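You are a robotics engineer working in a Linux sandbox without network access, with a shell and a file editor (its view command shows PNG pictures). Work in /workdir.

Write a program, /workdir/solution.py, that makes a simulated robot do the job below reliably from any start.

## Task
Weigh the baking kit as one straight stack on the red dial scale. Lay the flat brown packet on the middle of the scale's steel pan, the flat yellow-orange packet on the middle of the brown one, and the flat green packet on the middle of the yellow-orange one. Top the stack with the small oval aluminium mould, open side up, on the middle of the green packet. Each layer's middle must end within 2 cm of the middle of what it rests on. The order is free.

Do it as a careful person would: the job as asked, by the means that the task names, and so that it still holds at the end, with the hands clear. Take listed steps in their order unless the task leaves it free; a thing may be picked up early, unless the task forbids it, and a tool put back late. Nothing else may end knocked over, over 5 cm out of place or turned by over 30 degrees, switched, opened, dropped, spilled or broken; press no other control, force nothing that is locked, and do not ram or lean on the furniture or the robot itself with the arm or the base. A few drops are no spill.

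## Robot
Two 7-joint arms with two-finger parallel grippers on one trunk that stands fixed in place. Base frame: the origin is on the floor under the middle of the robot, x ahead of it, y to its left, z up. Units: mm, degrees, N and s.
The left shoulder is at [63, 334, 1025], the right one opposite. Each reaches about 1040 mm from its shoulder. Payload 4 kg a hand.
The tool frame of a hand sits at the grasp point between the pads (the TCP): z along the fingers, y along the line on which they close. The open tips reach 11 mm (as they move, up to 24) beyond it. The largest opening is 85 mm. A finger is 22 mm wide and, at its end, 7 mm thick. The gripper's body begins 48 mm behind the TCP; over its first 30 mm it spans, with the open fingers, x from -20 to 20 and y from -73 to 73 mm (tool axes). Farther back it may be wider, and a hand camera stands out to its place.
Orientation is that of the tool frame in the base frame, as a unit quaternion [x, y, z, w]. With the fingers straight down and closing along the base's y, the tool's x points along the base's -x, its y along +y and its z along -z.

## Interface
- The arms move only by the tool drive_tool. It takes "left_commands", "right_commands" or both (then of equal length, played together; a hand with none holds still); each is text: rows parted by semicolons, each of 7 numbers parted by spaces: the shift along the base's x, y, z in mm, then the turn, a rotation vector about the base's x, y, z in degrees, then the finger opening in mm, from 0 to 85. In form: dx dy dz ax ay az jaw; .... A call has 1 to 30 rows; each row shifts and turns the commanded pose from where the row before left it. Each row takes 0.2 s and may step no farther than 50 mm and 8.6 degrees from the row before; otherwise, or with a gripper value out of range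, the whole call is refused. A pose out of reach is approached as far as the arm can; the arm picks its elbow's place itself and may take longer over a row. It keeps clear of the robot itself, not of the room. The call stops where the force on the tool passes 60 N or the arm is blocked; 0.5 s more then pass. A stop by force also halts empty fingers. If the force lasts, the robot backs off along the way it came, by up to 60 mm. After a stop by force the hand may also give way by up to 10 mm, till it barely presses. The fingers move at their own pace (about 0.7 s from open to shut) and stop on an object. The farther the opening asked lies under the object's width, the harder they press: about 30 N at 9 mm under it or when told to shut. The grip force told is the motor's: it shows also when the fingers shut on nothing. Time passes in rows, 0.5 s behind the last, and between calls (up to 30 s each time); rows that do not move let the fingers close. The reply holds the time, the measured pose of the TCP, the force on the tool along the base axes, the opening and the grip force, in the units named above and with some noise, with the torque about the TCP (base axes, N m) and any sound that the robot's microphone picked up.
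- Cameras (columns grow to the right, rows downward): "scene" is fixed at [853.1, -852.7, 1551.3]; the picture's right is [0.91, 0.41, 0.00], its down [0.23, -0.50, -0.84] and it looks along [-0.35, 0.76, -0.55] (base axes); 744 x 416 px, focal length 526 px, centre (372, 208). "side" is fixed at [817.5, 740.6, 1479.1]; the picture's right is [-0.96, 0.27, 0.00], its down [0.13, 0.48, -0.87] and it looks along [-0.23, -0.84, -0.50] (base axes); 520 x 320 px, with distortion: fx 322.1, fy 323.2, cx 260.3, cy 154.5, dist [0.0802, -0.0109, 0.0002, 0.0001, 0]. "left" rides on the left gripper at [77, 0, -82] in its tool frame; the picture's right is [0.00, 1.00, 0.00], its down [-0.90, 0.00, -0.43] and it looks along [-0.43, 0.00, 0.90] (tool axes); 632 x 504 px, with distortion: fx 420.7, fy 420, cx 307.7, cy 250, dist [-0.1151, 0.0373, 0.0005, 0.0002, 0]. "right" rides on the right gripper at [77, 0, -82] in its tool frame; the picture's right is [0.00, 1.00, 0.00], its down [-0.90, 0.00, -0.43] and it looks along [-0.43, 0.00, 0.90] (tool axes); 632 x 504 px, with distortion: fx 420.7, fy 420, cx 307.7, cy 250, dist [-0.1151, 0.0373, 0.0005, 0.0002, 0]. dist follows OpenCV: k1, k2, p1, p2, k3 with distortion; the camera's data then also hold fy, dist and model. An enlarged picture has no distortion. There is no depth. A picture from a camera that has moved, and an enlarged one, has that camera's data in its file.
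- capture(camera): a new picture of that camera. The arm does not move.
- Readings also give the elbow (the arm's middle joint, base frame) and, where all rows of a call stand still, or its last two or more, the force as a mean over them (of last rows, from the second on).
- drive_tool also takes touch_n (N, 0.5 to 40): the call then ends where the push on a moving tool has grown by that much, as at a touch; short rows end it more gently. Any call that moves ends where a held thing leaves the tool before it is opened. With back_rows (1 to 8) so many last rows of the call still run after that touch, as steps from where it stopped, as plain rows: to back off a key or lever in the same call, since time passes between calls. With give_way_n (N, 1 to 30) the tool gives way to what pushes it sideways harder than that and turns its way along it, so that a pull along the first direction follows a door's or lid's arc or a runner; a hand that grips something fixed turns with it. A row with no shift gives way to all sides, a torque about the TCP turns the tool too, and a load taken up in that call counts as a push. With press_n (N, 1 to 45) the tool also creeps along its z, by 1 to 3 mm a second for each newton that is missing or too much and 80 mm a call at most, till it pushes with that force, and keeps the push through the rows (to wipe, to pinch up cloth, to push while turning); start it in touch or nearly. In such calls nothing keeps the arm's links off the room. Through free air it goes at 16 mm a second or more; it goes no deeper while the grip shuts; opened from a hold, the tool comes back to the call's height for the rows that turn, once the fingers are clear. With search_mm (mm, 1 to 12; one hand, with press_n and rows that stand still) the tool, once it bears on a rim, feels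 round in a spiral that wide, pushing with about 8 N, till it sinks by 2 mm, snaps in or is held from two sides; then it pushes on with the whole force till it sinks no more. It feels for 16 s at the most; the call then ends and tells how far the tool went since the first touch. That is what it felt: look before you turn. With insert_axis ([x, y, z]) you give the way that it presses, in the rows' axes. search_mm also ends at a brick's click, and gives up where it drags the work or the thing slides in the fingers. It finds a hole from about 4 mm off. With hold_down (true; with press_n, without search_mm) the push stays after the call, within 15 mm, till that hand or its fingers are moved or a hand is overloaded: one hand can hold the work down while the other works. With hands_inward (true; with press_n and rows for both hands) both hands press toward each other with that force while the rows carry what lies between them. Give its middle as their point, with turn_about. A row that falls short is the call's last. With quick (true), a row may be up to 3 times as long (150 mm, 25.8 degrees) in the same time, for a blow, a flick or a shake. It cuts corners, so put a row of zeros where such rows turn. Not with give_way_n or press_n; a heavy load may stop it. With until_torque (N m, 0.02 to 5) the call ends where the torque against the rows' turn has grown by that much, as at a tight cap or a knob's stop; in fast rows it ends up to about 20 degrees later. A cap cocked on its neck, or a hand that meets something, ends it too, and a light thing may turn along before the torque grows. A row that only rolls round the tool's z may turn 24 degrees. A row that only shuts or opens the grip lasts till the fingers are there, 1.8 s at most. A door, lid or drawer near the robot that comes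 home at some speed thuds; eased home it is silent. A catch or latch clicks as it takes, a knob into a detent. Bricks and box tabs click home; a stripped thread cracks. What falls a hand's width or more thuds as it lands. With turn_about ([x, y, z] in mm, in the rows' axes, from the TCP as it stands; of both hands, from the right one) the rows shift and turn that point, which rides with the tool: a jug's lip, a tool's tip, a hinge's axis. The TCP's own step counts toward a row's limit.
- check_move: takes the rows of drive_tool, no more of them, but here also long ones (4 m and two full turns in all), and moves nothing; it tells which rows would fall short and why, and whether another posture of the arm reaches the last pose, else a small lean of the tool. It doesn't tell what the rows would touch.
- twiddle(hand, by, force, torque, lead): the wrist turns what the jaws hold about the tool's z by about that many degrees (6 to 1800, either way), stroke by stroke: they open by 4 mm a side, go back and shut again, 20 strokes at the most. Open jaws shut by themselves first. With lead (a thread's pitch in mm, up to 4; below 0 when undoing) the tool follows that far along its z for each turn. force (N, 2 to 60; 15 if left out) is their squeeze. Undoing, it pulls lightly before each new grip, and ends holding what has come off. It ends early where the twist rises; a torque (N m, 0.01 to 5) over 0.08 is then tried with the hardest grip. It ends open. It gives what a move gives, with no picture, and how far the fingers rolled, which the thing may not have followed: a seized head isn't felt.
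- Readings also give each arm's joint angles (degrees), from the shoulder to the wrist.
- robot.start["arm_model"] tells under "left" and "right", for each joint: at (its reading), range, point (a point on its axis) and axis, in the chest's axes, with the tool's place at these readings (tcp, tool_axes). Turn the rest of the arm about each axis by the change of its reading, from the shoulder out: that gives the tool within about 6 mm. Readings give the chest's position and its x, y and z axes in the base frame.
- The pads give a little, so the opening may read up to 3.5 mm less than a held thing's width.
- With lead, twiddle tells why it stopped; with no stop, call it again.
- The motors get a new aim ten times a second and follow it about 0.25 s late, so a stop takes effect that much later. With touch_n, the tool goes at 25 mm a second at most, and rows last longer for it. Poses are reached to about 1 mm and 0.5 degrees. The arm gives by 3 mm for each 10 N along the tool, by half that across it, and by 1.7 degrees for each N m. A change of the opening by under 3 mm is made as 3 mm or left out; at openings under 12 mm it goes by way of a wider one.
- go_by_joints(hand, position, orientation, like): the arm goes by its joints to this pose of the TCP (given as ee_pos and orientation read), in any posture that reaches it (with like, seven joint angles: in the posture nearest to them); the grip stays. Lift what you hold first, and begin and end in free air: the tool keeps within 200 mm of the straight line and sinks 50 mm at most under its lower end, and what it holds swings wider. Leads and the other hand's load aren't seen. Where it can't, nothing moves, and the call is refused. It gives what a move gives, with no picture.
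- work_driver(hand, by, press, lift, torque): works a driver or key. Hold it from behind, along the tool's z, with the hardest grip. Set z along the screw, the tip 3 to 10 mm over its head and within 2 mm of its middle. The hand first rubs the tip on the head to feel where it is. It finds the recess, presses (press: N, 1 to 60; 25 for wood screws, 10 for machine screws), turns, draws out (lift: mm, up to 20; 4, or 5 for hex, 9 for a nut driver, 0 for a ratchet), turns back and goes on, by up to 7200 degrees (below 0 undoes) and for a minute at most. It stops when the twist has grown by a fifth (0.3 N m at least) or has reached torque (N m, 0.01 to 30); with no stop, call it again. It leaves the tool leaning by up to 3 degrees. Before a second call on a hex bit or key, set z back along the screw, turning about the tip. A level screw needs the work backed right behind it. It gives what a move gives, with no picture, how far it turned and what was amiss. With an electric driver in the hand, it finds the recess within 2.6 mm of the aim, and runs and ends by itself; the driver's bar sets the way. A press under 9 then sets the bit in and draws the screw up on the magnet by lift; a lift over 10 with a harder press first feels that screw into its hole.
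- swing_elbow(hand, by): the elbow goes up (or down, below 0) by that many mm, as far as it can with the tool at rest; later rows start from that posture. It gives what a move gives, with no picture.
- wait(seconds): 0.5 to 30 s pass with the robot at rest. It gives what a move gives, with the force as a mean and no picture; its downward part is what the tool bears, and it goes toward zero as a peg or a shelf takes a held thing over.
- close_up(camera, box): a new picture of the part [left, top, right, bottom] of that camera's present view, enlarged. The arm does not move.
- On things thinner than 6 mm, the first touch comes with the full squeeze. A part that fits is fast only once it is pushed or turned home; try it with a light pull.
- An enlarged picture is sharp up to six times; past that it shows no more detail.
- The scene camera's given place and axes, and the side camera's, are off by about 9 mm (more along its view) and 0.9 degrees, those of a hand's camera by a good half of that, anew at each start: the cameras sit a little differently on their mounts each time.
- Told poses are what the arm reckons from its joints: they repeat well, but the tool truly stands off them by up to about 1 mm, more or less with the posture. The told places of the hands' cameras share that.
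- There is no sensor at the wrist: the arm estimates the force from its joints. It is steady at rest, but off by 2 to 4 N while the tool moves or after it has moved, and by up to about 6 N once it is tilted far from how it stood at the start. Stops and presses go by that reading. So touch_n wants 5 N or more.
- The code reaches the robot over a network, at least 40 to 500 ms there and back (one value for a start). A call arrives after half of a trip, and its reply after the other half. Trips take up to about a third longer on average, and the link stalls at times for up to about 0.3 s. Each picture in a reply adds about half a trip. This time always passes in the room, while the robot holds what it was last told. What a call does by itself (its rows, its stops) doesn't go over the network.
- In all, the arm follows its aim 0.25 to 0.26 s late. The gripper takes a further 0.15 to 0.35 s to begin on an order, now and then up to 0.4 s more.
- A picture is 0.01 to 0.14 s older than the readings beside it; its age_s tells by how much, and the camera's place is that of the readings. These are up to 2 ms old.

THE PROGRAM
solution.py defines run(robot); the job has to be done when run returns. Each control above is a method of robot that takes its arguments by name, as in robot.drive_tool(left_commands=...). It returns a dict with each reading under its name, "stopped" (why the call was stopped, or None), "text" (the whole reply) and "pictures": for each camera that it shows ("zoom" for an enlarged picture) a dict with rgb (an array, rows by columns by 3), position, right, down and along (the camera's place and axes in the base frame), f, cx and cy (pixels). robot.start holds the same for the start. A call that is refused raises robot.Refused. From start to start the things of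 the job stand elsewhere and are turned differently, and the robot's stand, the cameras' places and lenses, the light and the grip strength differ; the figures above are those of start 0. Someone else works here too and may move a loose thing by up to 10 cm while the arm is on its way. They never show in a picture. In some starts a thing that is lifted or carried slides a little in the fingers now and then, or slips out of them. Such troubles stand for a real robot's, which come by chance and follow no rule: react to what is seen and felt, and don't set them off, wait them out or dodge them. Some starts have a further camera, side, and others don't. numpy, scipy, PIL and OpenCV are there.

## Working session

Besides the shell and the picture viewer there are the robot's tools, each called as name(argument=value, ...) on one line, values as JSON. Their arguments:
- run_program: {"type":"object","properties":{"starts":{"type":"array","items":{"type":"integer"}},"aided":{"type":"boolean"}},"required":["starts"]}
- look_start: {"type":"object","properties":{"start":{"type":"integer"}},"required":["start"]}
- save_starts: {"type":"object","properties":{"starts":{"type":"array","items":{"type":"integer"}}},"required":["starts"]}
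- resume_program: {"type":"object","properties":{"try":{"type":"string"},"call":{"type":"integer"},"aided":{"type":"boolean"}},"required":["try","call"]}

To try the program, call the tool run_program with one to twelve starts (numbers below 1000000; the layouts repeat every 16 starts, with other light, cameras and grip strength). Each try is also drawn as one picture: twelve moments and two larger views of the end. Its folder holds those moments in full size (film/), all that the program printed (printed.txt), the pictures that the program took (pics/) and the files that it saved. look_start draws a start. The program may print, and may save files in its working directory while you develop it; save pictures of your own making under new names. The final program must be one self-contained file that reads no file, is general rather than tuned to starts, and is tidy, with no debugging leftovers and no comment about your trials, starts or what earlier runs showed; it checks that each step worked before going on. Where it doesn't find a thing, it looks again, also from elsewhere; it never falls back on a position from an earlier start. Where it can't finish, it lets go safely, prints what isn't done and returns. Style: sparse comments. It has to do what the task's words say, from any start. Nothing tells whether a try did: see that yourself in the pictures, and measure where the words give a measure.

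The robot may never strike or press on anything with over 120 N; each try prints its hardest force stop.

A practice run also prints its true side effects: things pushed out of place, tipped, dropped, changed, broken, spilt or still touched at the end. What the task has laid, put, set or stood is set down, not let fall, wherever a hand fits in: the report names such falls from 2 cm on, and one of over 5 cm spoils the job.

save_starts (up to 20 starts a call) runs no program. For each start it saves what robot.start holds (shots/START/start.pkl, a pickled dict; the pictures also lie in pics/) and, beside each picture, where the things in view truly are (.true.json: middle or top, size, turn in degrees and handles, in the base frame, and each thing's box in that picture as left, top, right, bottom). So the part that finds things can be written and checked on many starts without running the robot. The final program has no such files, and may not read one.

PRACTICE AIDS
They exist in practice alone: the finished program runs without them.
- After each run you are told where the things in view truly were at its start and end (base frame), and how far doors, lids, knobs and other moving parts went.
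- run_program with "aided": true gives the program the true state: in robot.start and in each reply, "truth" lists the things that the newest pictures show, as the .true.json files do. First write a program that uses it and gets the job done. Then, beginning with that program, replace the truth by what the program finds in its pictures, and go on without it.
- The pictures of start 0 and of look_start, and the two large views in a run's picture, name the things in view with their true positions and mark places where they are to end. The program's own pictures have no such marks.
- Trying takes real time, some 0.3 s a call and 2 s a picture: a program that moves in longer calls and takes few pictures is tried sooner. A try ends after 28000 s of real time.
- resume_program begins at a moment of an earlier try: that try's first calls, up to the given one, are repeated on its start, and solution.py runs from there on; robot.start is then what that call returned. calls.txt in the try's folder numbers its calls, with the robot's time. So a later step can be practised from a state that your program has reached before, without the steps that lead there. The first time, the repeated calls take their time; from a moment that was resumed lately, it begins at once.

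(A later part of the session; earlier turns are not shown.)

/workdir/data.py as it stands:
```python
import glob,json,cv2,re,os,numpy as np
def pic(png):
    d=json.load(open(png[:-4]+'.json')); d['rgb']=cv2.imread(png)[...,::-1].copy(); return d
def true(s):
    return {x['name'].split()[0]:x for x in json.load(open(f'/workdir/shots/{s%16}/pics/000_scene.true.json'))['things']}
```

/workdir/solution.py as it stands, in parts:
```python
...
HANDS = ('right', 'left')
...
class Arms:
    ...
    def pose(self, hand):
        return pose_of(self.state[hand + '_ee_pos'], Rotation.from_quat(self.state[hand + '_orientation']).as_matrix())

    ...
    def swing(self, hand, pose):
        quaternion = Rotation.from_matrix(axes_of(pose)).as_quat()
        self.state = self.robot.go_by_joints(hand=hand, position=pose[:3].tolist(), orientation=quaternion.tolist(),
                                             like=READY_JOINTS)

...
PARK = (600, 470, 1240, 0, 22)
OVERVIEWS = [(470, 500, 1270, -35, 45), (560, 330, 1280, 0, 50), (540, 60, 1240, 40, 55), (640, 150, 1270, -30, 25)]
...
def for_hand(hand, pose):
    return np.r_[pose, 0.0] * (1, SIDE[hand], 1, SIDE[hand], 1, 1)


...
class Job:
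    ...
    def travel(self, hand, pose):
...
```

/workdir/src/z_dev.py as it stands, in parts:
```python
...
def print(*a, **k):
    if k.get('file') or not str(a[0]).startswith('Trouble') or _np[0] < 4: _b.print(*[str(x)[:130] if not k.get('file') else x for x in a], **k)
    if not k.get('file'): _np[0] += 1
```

View /workdir/start0/pics/000_scene.png

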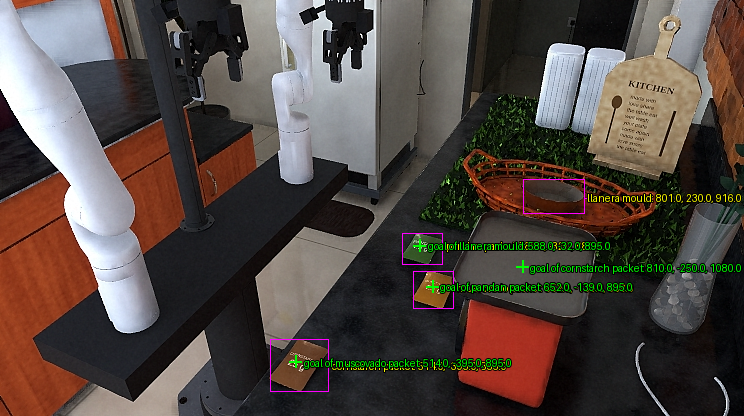

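```bash
cd /workdir && ls; ls runs; cat drops.py looks.py ed.py; cat src/y_collect.py
```

```text
__pycache__
cal.pkl
data.py
drops.py
dump.py
ed.py
lib.py
looks.py
m1.py
m2.py
mk.sh
mont.py
pics
runs
shots
solution.py
src
src_v1
start0
t_base.py
t_cal.py
t_col.py
t_col2.py
t_col3.py
t_col4.py
t_col5.py
t_find.py
t_floor.py
t_model.py
t_mould.py
t_ov.py
t_plan.py
t_plan2.py
t_prof.py
t_see.py
t_size.py
v
003_start6
004_start0
005_start0
006_start16
007_start1
007_start10
007_start12
007_start15
007_start3
007_start4
007_start6
007_start8
008_start32
009_start32
010_start33
010_start34
010_start35
010_start36
011_start35
011_start36
011_start37
011_start38
011_start39
011_start40
012_start37
012_start41
012_start42
012_start43
012_start44
012_start45
012_start46
012_start47
013_start48
013_start49
013_start50
013_start53
013_start57
013_start59
013_start62
013_start63
from looks import *
def drops(pattern='*'):
    for d in sorted(glob.glob(f'/workdir/runs/{pattern}')):
        try: R=pickle.load(open(d+'/drops.pkl','rb'))
        except FileNotFoundError: continue
        P=sorted((f for f in glob.glob(d+'/pics/*.png') if not f.split('/')[-1].startswith('000')),key=lambda f:int(f.split('/')[-1].split('_')[0]))
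        for r in R:
            r['run']=d.split('/')[-1]; r['files']=[P[c-1] for c,h in r['caps']]
            r['views']=lambda r=r:[View(pic(f),h,85,*r['corr'][h]) for f,(c,h) in zip(r['files'],r['caps'])]
            r['things']={n:Thing(n,*t) for n,t in r['things'].items()}
            yield r
def crop(v,c,size=190):
    px=v.project(np.array(c,float)); s=int(v.focal[0]*95/np.linalg.norm(v.pos-c))
    if not v.shows(px[None])[0]: return np.zeros((size,size,3),np.uint8)
    return cv2.resize(cv2.getRectSubPix(v.rgb[...,::-1].copy(),(2*s,2*s),tuple(map(float,px))),(size,size),interpolation=cv2.INTER_AREA)
if __name__=='__main__':
    rows=[]
    for r in drops(sys.argv[1]):
        T=r['truth']
        if not T or not 5<T['tilt']<175 and not (r['name']==MOULD and T['tilt']>5): continue
        print(r['run'],r['name'],T['centre'],T['tilt'])
        ims=[c for c in (crop(v,T['centre']) for v in r['views']()) if c.any()][:7]
        rows.append(np.hstack(ims+[np.zeros_like(ims[0])]*(7-len(ims))))
    cv2.imwrite('/workdir/v/a.png',np.vstack(rows))
import pickle,glob,sys,time,re
exec(''.join(open(f'/workdir/src/{n}.py').read() for n in ('a_head','b_cam','c_see')))
from data import pic,true
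np.set_printoptions(precision=1,suppress=True,linewidth=200)
def survey_views(d,h): return [View(pic(f),h) for f in sorted(glob.glob(f'{d}/pics/*_{h}.png'))[:5]]
def looks(pattern,keep=lambda l:True):
    for d in sorted(glob.glob(f'/workdir/runs/{pattern}')):
        try: L=pickle.load(open(d+'/looks.pkl','rb'))
        except FileNotFoundError: continue
        G={h:white_balance(survey_views(d,h)) for h in HANDS}
        P=[f for f in sorted(glob.glob(d+'/pics/*.png')) if not f.split('/')[-1].startswith('000')]
        for l in L:
            if not keep(l): continue
            l['file']=P[l['cap']-1]; l['view']=View(pic(l['file']),l['hand'],l['width'],l['mount'],G[l['hand']])
            l['thing']=Thing(l['name'],l['pos'],l['axes']); T=l['truth']
            if T and T.get('centre') and l['name'] in LAYERS:
                yaw=(T.get('yaw') or 0)+90*(l['name'] in PACKETS); yaw=l['thing'].yaw+wrap(yaw-l['thing'].yaw,180)
                l['true']=flat(l['name'],np.array(T['centre'])-(0,0,6 if l['name'] in PACKETS else 18.5),yaw); l['tilt']=T.get('tilt') or 0
            else: l['true']=None
            yield l
N={'brown packet':'cornstarch','yellow packet':'muscovado','green packet':'pandan','mould':'llanera','scale':'dial','basket':'llanera'}
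def tthing(n,T):
    t=T[N[n]]; c=t.get('centre',t.get('top'))
    return flat(n,(c[0],c[1],{'mould':898}.get(n,880)),{'mould':0,'scale':0,'basket':-6}.get(n,90))
def surveys(pattern='*'):
    cal=pickle.load(open('/workdir/cal.pkl','rb'))
    for d in sorted(glob.glob(f'/workdir/runs/{pattern}')):
        s=int(d.split('start')[1])
        if '/007_' in d: M={h:cal[s,h] for h in HANDS}
        else:
            try: m=re.search(r"SURVEY.*?(\{.*?\})",open(d+'/log.txt').read())
            except FileNotFoundError: continue
            if not m: continue
            M={h:np.array(v) for h,v in eval(m[1]).items()}
        V=[]
        for h in HANDS:
            vs=survey_views(d,h); g=white_balance(vs)
            for v in vs: v.correct(M[h],g); v.gains=g
            V+=vs
        yield s,d,V
def edit(p, pairs):
    s=open(p).read()
    for a,b in pairs:
        assert s.count(a)==1,(p,s.count(a),a[:70])
        s=s.replace(a,b)
    open(p,'w').write(s)
def cut(p,a,b):
    s=open(p).read(); i=s.index(a); return s[i:s.index(b,i)]

# ======== dev: release things over awkward spots and photograph how they land
import random as _random
def _risky(job, name, rng):
    sc = job.scene; S = sc.things['scale'].pos; L = sc.level; U = rng.uniform
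    kinds = ['rim', 'rim', 'stack', 'stack', 'high'] + (['basket'] * 4 + ['mat'] if name == MOULD else ['packet'])
    kind = rng.choice(kinds)
    top = max([L + PAN_RIM] + [t.pos[2] + 12 for n, t in sc.things.items() if n in PACKETS and n != name and sc.on_pan(n)])
    if kind == 'rim': p = (S[0] - 85 + U(-30, 30), S[1] + U(-40, 40), top + U(20, 50))
    elif kind == 'stack': p = (S[0] + U(-60, 5), S[1] + U(-25, 25), top + U(20, 50))
    elif kind == 'high': p = (U(610, 670), S[1] + U(-50, 150), L + U(150, 290))
    elif kind == 'packet':
        o = rng.choice([t for n, t in sc.things.items() if n in PACKETS and n != name]); p = (o.pos[0] + U(-40, 40), o.pos[1] + U(-30, 30), max(o.pos[2], top if sc.on_pan(o.name) else 0) + U(40, 120))
    else:
        B = sc.things['basket']; a = math.radians(U(-130, -80)); d = U(-50, 35) if kind == 'basket' else U(40, 90)
        p = B.world(((190 + d) * math.cos(a) * (1 if abs(B.yaw) < 45 else 1), (116 + d) * math.sin(a), 82 + U(20, 70)))
    return kind, np.array(p)
def _drop(job, rng):
    name = job.held.name
    for _ in range(30):
        kind, p = _risky(job, name, rng)
        for yaw in (rng.uniform(-25, 25), 45, -45, 90, -90):
            pose = job.laying_pose(flat(name, p, yaw))
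            if pose is not None: break
        else: continue
        try: job.travel(job.hand, pose)
        except Trouble:
            if not job.holds(name): return 'natural'
            continue
        _log('DROP', name, kind, p)
        job.arms.set_jaw(job.hand, 74 if name in PACKETS else 36); job.arms.set_jaw(job.hand, 74 if name in PACKETS else 36)
        return kind
def _collect(robot):
    job = Job(robot); job.first_survey(); rng = _random.Random(int(abs(job.arms.corrections['left'][0][0]) * 1e6)); out = []
    intact = True
    class Dropped(Exception): pass
    for name in LAYERS:
        keep = intact and name != MOULD and rng.random() < 0.55
        if not keep:
            def go(*a):
                raise Dropped(_drop(job, rng))
            job.stack = go
            job.lay = go if name in PACKETS or rng.random() < 0.5 else (lambda goal: Job.lay(job, goal))
        else: job.__dict__.pop('stack', None); job.__dict__.pop('lay', None)
        for _ in range(7):
            try:
                job.unwind()
                if name in job.doubtful: job.find_again(name)
                job.advance(name, True)
                if job.scene.on_pan(name): break
            except Dropped as e:
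                intact = False
                t = in_room(job.held, job.arms.pose(job.hand)); job.held = None
                S = job.things['scale']; over = t.away(S) < 130 and t.pos[2] > job.scene.level + 180
                pts = [np.r_[t.pos[:2], job.scene.level + 20]] if not over else [S.pos + (0, 0, 220), np.r_[S.pos[0] - 150, t.pos[1], job.scene.level + 20]]
                rec = dict(name=name, kind=str(e), at=t.pos, caps=[], things=dict(job.things), level=job.scene.level, truth=None, corr=job.arms.corrections)
                job.things[name] = flat(name, (*t.pos[:2], job.scene.level + 200 * over), 0)
                try:
                    for pose in [p for pt in pts for p in job.lookouts(job.hand, pt)] + [for_hand(job.hand, p) for p in OVERVIEWS[1:]]:
                        job.look_from(job.hand, pose); rec['caps'].append((_cap[0], job.hand)); rec['truth'] = _truth.get(_TN[name]) or rec['truth']
                except (Trouble, robot.Refused): pass
                _log('LANDED', name, e, rec['truth'] and {k: rec['truth'].get(k) for k in ('centre', 'tilt', 'yaw')})
                if rec['truth']: job.things[name] = flat(name, np.array(rec['truth']['centre']) - (0, 0, 6 if name in PACKETS else 10), (rec['truth'].get('yaw') or 0) + 90 * (name in PACKETS))
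                out.append(rec); _pickle.dump([{**r, 'things': {n: (t.pos, t.axes) for n, t in r['things'].items()}} for r in out], open('drops.pkl', 'wb'))
                break
            except (Trouble, robot.Refused):
                with contextlib.suppress(Trouble, robot.Refused):
                    job.withdraw()
                    if job.held: job.put_aside()
                if _n[0] > 330: return
    print('collected', len(out))
_run = _collect
```

```bash
cd /workdir && grep -n "TROUBLE" runs/012_start45/log.txt | head -8; n=$(grep -n "out of reach" runs/012_start45/log.txt | head -1 | cut -d: -f1); sed -n "$((n-14)),$((n+12))p" runs/012_start45/log.txt | cut -c1-260
```

```text
118:[94] TROUBLE the right hand did not get there: stopped in row 8 (right hand): the held thing left the tool; the commanded pose is now the measured one
153:[117] TROUBLE the right hand did not get there: stopped in row 16 (right hand): the held thing left the tool; the commanded pose is now the measured one
186:[137] TROUBLE the right hand did not get there: stopped in row 6 (right hand): the held thing left the tool; the commanded pose is now the measured one
229:[188] TROUBLE the left hand did not get there: out of reach
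234:[189] TROUBLE the left hand did not get there: out of reach
239:[190] TROUBLE the left hand did not get there: out of reach
244:[191] TROUBLE the left hand did not get there: out of reach
249:[192] TROUBLE the left hand did not get there: out of reach
[170] ROUTE [[600.0, -470.0, 1240.0, -0.0, 22.0, 0.0]]
[172]    drive r [ 599.9 -469.9 1240.3    0.3   22.     0.2] w 85.1 0.1 F [0.3, 2.8, -0.8] q [-17, 21, 3, 48, -8, 90, 18] t 232.5   
[172] ROUTE [[470.0, 500.0, 1270.0, -35.0, 45.0, 0.0]]
[174]    drive l [ 471.1  499.2 1270.7  -35.    44.9    0.1] w 85.1 0.0 F [-0.3, 2.5, -0.8] q [-90, 14, -53, 71, -31, 87, 72] t 235.1   
[175] ROUTE [[560.0, 330.0, 1280.0, 0.0, 50.0, 0.0]]
[177]    drive l [ 559.1  330.8 1280.5    0.1   50.1   -0.3] w 85.1 0.1 F [0.3, -0.1, -0.6] q [-96, -24, -57, 89, -51, 63, 40] t 237.7   
[178] ROUTE [[540.0, 60.0, 1240.0, 40.0, 55.0, 0.0]]
[180]    drive l [ 540.6   60.3 1238.9   40.1   54.9    0.4] w 85.1 0.0 F [-0.6, 1.2, 1.5] q [-101, -65, -52, 55, -46, 94, -35] t 240.0   
[181] ROUTE [[640.0, 150.0, 1270.0, -30.0, 25.0, 0.0]]
[183]    drive l [ 639.5  150.1 1270.1  -30.3   25.1   -0.4] w 85.1 0.1 F [0.1, 1.1, -1.2] q [-151, -38, -100, 28, -69, 109, 30] t 242.9   
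[184] ROUTE [[617.0, -108.0, 1286.0, -39.0, 55.0, 0.0]]
[186]    drive l [ 615.9 -107.7 1286.4  -38.3   54.9    0.3] w 85.1 0.1 F [0.3, 2.4, -0.1] q [-106, -40, -88, 60, -75, 67, 36] t 245.0   
[187] ROUTE [[518.0, 80.0, 1129.0, -38.0, 55.0, 0.0], [600.0, -108.0, 1240.0, 0.0, 22.0, 0.0]]
[188]   check left hand would fall short: row 15 (row 15: joint 4 at its end (1 is at the shoulder); short by 31.0 mm and 7.0 degrees; no clear posture reaches the last pose from here; it does with the tool turned by [0.0, -30.0, 0.0] degrees about the base ax
[188] TROUBLE the left hand did not get there: out of reach
[188] >> swing
[188] >> withdraw 
[188] ROUTE [[518.0, 80.0, 1129.0, -38.0, 55.0, 0.0], [600.0, -108.0, 1240.0, 0.0, 22.0, 0.0]]
[189]   check left hand would fall short: row 15 (row 15: joint 4 at its end (1 is at the shoulder); short by 31.0 mm and 7.0 degrees; no clear posture reaches the last pose from here; it does with the tool turned by [0.0, -30.0, 0.0] degrees about the base ax
[189] TROUBLE the left hand did not get there: out of reach
[189] >> swing
[189] >> withdraw 
[189] ROUTE [[518.0, 80.0, 1129.0, -38.0, 55.0, 0.0], [600.0, -108.0, 1240.0, 0.0, 22.0, 0.0]]
[190]   check left hand would fall short: row 15 (row 15: joint 4 at its end (1 is at the shoulder); short by 31.0 mm and 7.0 degrees; no clear posture reaches the last pose from here; it does with the tool turned by [0.0, -30.0, 0.0] degrees about the base ax
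[190] TROUBLE the left hand did not get there: out of reach
[190] >> swing
[190] >> withdraw 
```

```bash
cd /workdir && cat t_plan.py; cat data.py; python3 - <<'E'
from data import *
import json,glob
T=json.load(open(sorted(glob.glob('/workdir/shots/0/pics/*scene*.true.json'))[0]))
for t in (T if isinstance(T,list) else T.get('things',T)): print({k:v for k,v in t.items() if k!='box'})
E
```

```text
import time,pickle,sys
exec(''.join(open(f'src/{n}.py').read() for n in ('a_head','b_cam','c_see','d_plan')))
from data import true
np.set_printoptions(precision=0,suppress=True,linewidth=200)
N={'brown packet':'cornstarch','yellow packet':'muscovado','green packet':'pandan','mould':'llanera','scale':'dial','basket':'llanera'}
def tthing(n,T):
    t=T[N[n]]; c=t.get('centre',t.get('top'))
    return flat(n,(c[0],c[1],{'mould':898}.get(n,880)),{'mould':0,'scale':0,'basket':-6}.get(n,90))
def scene(s):
    T=true(s); sc=Scene((0,0,1025)); sc.level=880; sc.things={n:tthing(n,T) for n in N}
    g=Ground.__new__(Ground); cells=np.stack(np.indices(g.SIZE),-1)*g.STEP+g.ORIGIN
    S,B=sc.things['scale'].pos,sc.things['basket'].pos
    pas=(cells[...,0]>470)&(cells[...,1]<B[1]-165)&(cells[...,1]>-700)
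    pas|=(cells[...,0]>470)&(cells[...,0]<B[0]-260)
    bare=pas&~((abs(cells[...,0]-S[0]-20)<110)&(abs(cells[...,1]-S[1])<125))
    g.room=cv2.distanceTransform(np.pad(np.uint8(bare),1),cv2.DIST_L2,5)[1:-1,1:-1]*8; g.passable=pas; g.spots=cells[::4,::4][g.room[::4,::4]>70]
    sc.ground=g; return sc
def play(sc,verbose=True):
    o=[];tot=0
    at={h:np.array([470,SIDE[h]*500,1270,0,40,0.]) for h in HANDS}
    for n in LAYERS:
        for k in range(4):
            t0=time.time(); m=sc.plan(n,True); t=sc.things[n]
            p=placed(m.local,t.pos,m.yaw); r1=sc.route(m.hand,at[m.hand],backed(p,HOVER),hand_balls(m.opening))
            held=in_tool(flat(n,t.pos,m.yaw),p)
            if m.kind=='stack':
                c,y=sc.stack_costs(m.hand,np.r_[m.local,m.opening,0][None],n); g=flat(n,sc.seat(n).pos,y[0])
            else: g=m.goal
            q=placed(m.local,g.pos,g.yaw); r2=[]
            if m.kind!='drag':
                r2=sc.route(m.hand,raised(p,HOVER),raised(q,HOVER),np.vstack([hand_balls(55 if n in PACKETS else 8),load_balls(held)]),(n,))
            at[m.hand]=backed(q,HOVER); sc.things[n]=g
            o.append('%s %s %s c%.0f h%.0f t%.0f w%.0f%s r%d,%d %.1fs'%(n[:3],m.kind,m.hand[0],m.cost,p[3],p[4],m.opening,'' if m.kind=='stack' and abs(g.yaw)<1 else ' ->%s y%.0f'%(g.pos[:2],g.yaw),len(r1),len(r2),time.time()-t0))
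            if m.kind=='stack': break
    return o
if __name__=='__main__':
  for s in map(int,sys.argv[1:]):
    try: print(s,' | '.join(play(scene(s))))
    except Trouble as e: print(s,'TROUBLE',e)
import glob,json,cv2,re,os,numpy as np
def pic(png):
    d=json.load(open(png[:-4]+'.json')); d['rgb']=cv2.imread(png)[...,::-1].copy(); return d
def true(s):
    return {x['name'].split()[0]:x for x in json.load(open(f'/workdir/shots/{s%16}/pics/000_scene.true.json'))['things']}
{'name': 'cornstarch packet', 'centre': [514.0, -395.0, 886.0], 'size': [55.0, 83.0, 12.0], 'yaw': 0.0, 'tilt': 0, 'foot_top_z': [880.0, 892.0]}
{'name': 'dial scale pan', 'top': [810.0, -250.0, 1080.0], 'size': [170.0, 140.0], 'yaw': -90.0}
{'name': 'muscovado packet', 'centre': [652.0, -139.0, 886.0], 'size': [55.0, 83.0, 12.0], 'yaw': 0.0, 'tilt': 0, 'foot_top_z': [880.0, 892.0]}
{'name': 'pandan packet', 'centre': [588.0, -32.0, 886.0], 'size': [55.0, 83.0, 12.0], 'yaw': 0.0, 'tilt': 0, 'foot_top_z': [880.0, 892.0]}
{'name': 'llanera mould', 'centre': [801.0, 230.0, 916.0], 'size': [133.0, 92.0, 37.0], 'yaw': 0.0, 'tilt': 0, 'foot_top_z': [898.0, 935.0]}
```

```bash
cd /workdir && head -8 runs/012_start45/printed.txt | cut -c1-400; grep -n -i "refus\|go_by" runs/012_start45/calls.txt | head -5 | cut -c1-400; grep -h "drive l\|go_by l" runs/012_start45/log.txt | head -8 | cut -c1-170;  grep -h "drive r\|go_by r" runs/012_start45/log.txt | head -6 | cut -c1-170
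```

```text
Trouble: the right hand did not get there: stopped in row 8 (right hand): the held thing left the tool; the commanded pose is now 
Trouble: the right hand did not get there: stopped in row 16 (right hand): the held thing left the tool; the commanded pose is now
Trouble: the right hand did not get there: stopped in row 6 (right hand): the held thing left the tool; the commanded pose is now 
Trouble: it found no way there; nothing moved
Not done: green packet, mould
1:1 5.6 s go_by_joints
2:2 14.0 s go_by_joints
[1]    go_by l [ 470.1  499.7 1270.3  -35.    44.9   -0. ] w 85.1 0.0 F [-0.4, 0.5, 0.1] q [75, -36, 75, 74, 6, 80, 44] t 5.6   
[17]    drive l [ 560.8  330.2 1280.2    0.2   50.3    0.2] w 85.1 0.0 F [0.0, 1.9, 0.3] q [35, -9, 29, 91, 11, 47, -9] t 27.4   
[20]    drive l [ 538.9   60.  1241.    40.    54.8   -0.2] w 85.1 0.1 F [-0.4, 0.7, 1.3] q [56, 29, -2, 56, 56, 98, -90] t 30.0   
[23]    drive l [ 639.9  149.4 1269.6  -30.4   24.9   -0.2] w 85.1 0.1 F [1.6, 1.6, -1.1] q [4, 33, -34, 28, 18, 98, 7] t 32.8   
[26]    drive l [ 599.9  470.6 1239.2    0.2   22.1    0.1] w 85.1 0.0 F [0.9, 0.8, -0.7] q [-33, 23, -29, 48, 8, 89, 9] t 35.4   
[174]    drive l [ 471.1  499.2 1270.7  -35.    44.9    0.1] w 85.1 0.0 F [-0.3, 2.5, -0.8] q [-90, 14, -53, 71, -31, 87, 72] t 235.1   
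[177]    drive l [ 559.1  330.8 1280.5    0.1   50.1   -0.3] w 85.1 0.1 F [0.3, -0.1, -0.6] q [-96, -24, -57, 89, -51, 63, 40] t 237.7   
[180]    drive l [ 540.6   60.3 1238.9   40.1   54.9    0.4] w 85.1 0.0 F [-0.6, 1.2, 1.5] q [-101, -65, -52, 55, -46, 94, -35] t 240.0   
[2]    go_by r [ 470.  -500.  1270.5   34.9   44.9   -0.2] w 85.1 0.0 F [-1.9, 3.9, 0.5] q [75, -36, 74, 74, 6, 80, 44] t 14.0   
[5]    drive r [ 560.2 -330.7 1280.    -0.1   49.9    0.3] w 85.1 0.0 F [-0.7, 2.6, -2.0] q [36, -9, 29, 91, 11, 47, -8] t 15.9   
[8]    drive r [ 539.9  -60.1 1239.4  -39.8   55.3   -0. ] w 85.1 0.1 F [-0.7, 0.7, -3.6] q [56, 29, -2, 57, 56, 98, -90] t 19.4   
[11]    drive r [ 639.  -149.2 1270.5   29.8   25.2   -0.2] w 85.1 0.0 F [-1.4, 1.9, -1.3] q [4, 32, -34, 29, 18, 97, 6] t 22.9   
[14]    drive r [ 600.3 -469.8 1240.1    0.3   21.5    0.3] w 85.1 0.0 F [0.3, 2.2, -2.8] q [-33, 24, -29, 46, 8, 91, 10] t 25.5   
[28]    drive r [ 528.6 -423.7  955.8  -90.2   42.1   -0.1] w 74.2 0.1 F [0.3, -0.6, -2.9] q [23, 34, 14, 94, 36, 67, -119] t 59.0   
```

```bash
cd /workdir && python3 - <<'E'
import pickle,numpy as np
s=pickle.load(open('/workdir/shots/0/start.pkl','rb'))
print([k for k in s])
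import pprint
m=s['arm_model']
for h in m:
    print(h)
    pprint.pprint(m[h],width=220,compact=True)
E
```

```text
['stopped', 'text', 'clock', 'left_ee_pos', 'left_orientation', 'left_contact_force', 'left_torque', 'left_width', 'left_grasp_force', 'left_joint angles', 'left_elbow', 'right_ee_pos', 'right_orientation', 'right_contact_force', 'right_torque', 'right_width', 'right_grasp_force', 'right_joint angles', 'right_elbow', 'chest position', 'chest axes', 'pictures', 'arm_model']
left
{'at': [37.5, 12.88, -2.51, 63.98, 0.56, 103.13, 140.2],
 'axis': [[0.0, 0.0, -1.0], [0.6087, 0.7934, 0.0], [0.1769, -0.1357, 0.9748], [0.642, 0.7666, -0.0098], [0.748, -0.6235, 0.2274], [0.6403, 0.7681, -0.0003], [0.0, -0.0004, -1.0]],
 'point': [[60.0, 330.0, -128.4], [63.3, 334.3, 0.0], [104.4, 310.8, 205.1], [137.5, 277.3, 410.2], [289.3, 142.5, 457.7], [368.4, 76.3, 481.8], [368.3, 76.1, 314.3]],
 'range': [[-175.0, 175.0], [-126.0, 126.0], [-175.0, 175.0], [2.0, 145.0], [-175.0, 175.0], [-117.0, 117.0], [-175.0, 175.0]],
 'slides': [False, False, False, False, False, False, False],
 'tcp': [368.3, 76.0, 172.3],
 'tool_axes': [[-1.0, 0.0003, 0.0], [0.0003, 1.0, -0.0004], [0.0, -0.0004, -1.0]]}
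right
{'at': [79.5, -8.32, 45.54, 71.93, 6.46, 113.79, 148.3],
 'axis': [[0.0, 0.0, 1.0], [-0.9832, 0.1823, 0.0], [0.0264, 0.1422, -0.9895], [-0.56, 0.822, 0.1032], [-0.7791, -0.4801, -0.4032], [-0.5247, 0.8513, 0.0003], [0.0003, -0.0001, 1.0]],
 'point': [[60.0, -330.0, -128.4], [65.3, -331.0, 0.0], [66.0, -362.1, 208.2], [56.9, -386.7, 417.0], [215.7, -281.4, 501.7], [298.1, -230.4, 544.4], [298.0, -230.2, 376.9]],
 'range': [[-175.0, 175.0], [-126.0, 126.0], [-175.0, 175.0], [2.0, 145.0], [-175.0, 175.0], [-117.0, 117.0], [-175.0, 175.0]],
 'slides': [False, False, False, False, False, False, False],
 'tcp': [298.0, -230.2, 234.9],
 'tool_axes': [[-1.0, 0.0009, 0.0003], [0.0009, 1.0, 0.0001], [-0.0003, 0.0001, -1.0]]}
```

```bash
cd /workdir && cat > src/x_exp.py <<'E'

def run(robot):
    job = Job(robot); A = job.arms
    def q(tag, h): print(tag, h[0], np.round(A.state[h + '_joint angles']).astype(int).tolist(), A.state[h + '_elbow'], 't', A.state['clock'], np.round(A.pose(h)).tolist())
    h = 'left'
    for hand in HANDS[::-1]: A.swing(hand, for_hand(hand, OVERVIEWS[0]))
    job.hand = h
    for loop in range(2):
        for p in OVERVIEWS + [(617, -108, 1286, -39, 55), PARK]:
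            try: job.travel(h, for_hand(h, p))
            except Trouble as e: print(e); continue
            q('at', h)
            if loop == 0 or p is PARK:
                A.state = robot.swing_elbow(hand=h, by=300); q('   up', h)
                if p is PARK: print(A.state['text'][:200])
E
cat src/[a-e]_*.py src/x_exp.py > solution.py
```

```text
(no output)
```

run_program(starts=[0])

```text
start 0: the program ran to its end; ended at 63 s after 31 calls; force stops 0; side effects: none; picture: runs/014_start0/film.png
truly, at the start (base frame, mm): cornstarch packet middle [514.0, -395.0, 886.0], turned 0.0 degrees; dial scale pan top [810.0, -250.0, 1080.0], turned -90.0 degrees; muscovado packet middle [652.0, -139.0, 886.0], turned 0.0 degrees; pandan packet middle [588.0, -32.0, 886.0], turned 0.0 degrees; llanera mould middle [801.0, 230.0, 916.0], turned 0.0 degrees
truly, at the end (base frame, mm): cornstarch packet middle [514.0, -395.0, 886.0], turned 0.0 degrees; dial scale pan top [810.0, -250.0, 1080.0], turned -90.0 degrees; muscovado packet middle [652.0, -139.0, 886.0], turned 0.0 degrees; pandan packet middle [588.0, -32.0, 886.0], turned 0.0 degrees; llanera mould middle [801.0, 230.0, 916.0], turned 0.0 degrees; ribbed canister middle [736.0, 710.0, 1004.0], turned 0.0 degrees; turf mat middle [811.0, 480.0, 886.0], turned 0.0 degrees; ribbed canister middle [841.0, 710.0, 1004.0], turned 0.0 degrees; wooden kitchen sign middle [957.0, 515.0, 1083.0], turned -10.0 degrees
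truly, parts that move: scale pan slides from -3 (shut) to 24 (open) mm: -0 at the start, -0 to -0 on the way, -0 at the end
at l [75, -36, 74, 74, 6, 80, 44] [6.1, 570.0, 1367.2] t 12.2 [470.0, 500.0, 1270.0, -35.0, 45.0, 0.0]
   up l [74, -16, 109, 74, -27, 86, 71] [42.9, 440.9, 1430.0] t 14.7 [470.0, 500.0, 1270.0, -35.0, 45.0, 0.0]
at l [71, 37, 133, 91, -68, 82, 50] [158.0, 90.9, 1358.1] t 17.2 [560.0, 331.0, 1280.0, 1.0, 50.0, -0.0]
   up l [118, 13, 138, 91, -27, 52, 24] [27.9, 235.0, 1433.9] t 20.1 [560.0, 331.0, 1280.0, 0.0, 50.0, 0.0]
at l [87, 57, 112, 58, -26, 87, -45] [92.0, -26.2, 1248.0] t 22.9 [540.0, 60.0, 1239.0, 40.0, 55.0, 0.0]
   up l [61, 29, 9, 56, 51, 96, -88] [165.1, 152.0, 1391.9] t 27.5 [540.0, 60.0, 1240.0, 40.0, 55.0, -0.0]
at l [6, 32, -24, 28, 10, 97, 9] [277.0, 310.8, 1384.9] t 30.9 [640.0, 150.0, 1270.0, -30.0, 25.0, -0.0]
   up l [7, 32, -24, 28, 10, 97, 9] [277.0, 310.8, 1384.9] t 32.2 [640.0, 150.0, 1270.0, -30.0, 25.0, 0.0]
at l [23, 22, -25, 61, 16, 44, -8] [204.1, 274.8, 1416.0] t 35.2 [616.0, -108.0, 1287.0, -39.0, 55.0, -0.0]
   up l [23, 22, -25, 61, 16, 44, -8] [204.1, 274.8, 1416.0] t 36.5 [616.0, -108.0, 1287.0, -39.0, 55.0, -0.0]
at l [-24, 22, -10, 48, -2, 89, 15] [200.1, 396.9, 1416.2] t 41.0 [600.0, 470.0, 1239.0, 0.0, 22.0, 0.0]
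   up l [-23, 22, -10, 48, -2, 89, 14] [198.8, 396.0, 1416.0] t 42.2 [601.0, 469.0, 1240.0, 0.0, 22.0, 0.0]
clock: 42.2
left_ee_pos: [600.7, 469.1, 1239.7]
left_orientation: [0.982, 0.0, 0.191, -0.002]
left_contact_force: [-0.4, -2.3, 2.7]
left_torque: [0.47, 0.13, 0.12]
left_width: 85.2
left_grasp_force: 0
at l [-73, 10, -27, 72, -40, 91, 78] [76.1, 402.2, 1439.1] t 44.7 [470.0, 500.0, 1270.0, -35.0, 45.0, -0.0]
at l [-88, -18, -59, 89, -42, 57, 33] [47.9, 192.0, 1422.1] t 47.3 [560.0, 330.0, 1279.0, -0.0, 50.0, -0.0]
at l [-100, -63, -57, 55, -41, 91, -38] [113.9, -43.2, 1212.9] t 50.3 [540.0, 61.0, 1240.0, 40.0, 55.0, 0.0]
at l [-152, -38, -106, 26, -64, 109, 28] [284.8, 196.1, 1354.1] t 53.8 [641.0, 150.0, 1271.0, -30.0, 25.0, 0.0]
at l [-108, -36, -96, 61, -69, 63, 36] [123.8, 85.2, 1360.9] t 56.5 [617.0, -108.0, 1285.0, -39.0, 55.0, 0.0]
at l [-170, -33, -100, 47, -55, 104, 40] [290.9, 278.0, 1373.1] t 61.1 [599.0, 471.0, 1241.0, -0.0, 22.0, -0.0]
   up l [-173, -29, -115, 47, -44, 99, 36] [265.1, 290.9, 1389.9] t 62.8 [598.0, 471.0, 1242.0, -0.0, 22.0, -0.0]
clock: 62.8
left_ee_pos: [598.5, 471.0, 1241.8]
left_orientation: [0.981, -0.001, 0.191, 0.002]
left_contact_force: [-0.9, -2.1, 0.0]
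left_torque: [0.48, -0.08, 0.17]
left_width: 85.2
left_grasp_force
```

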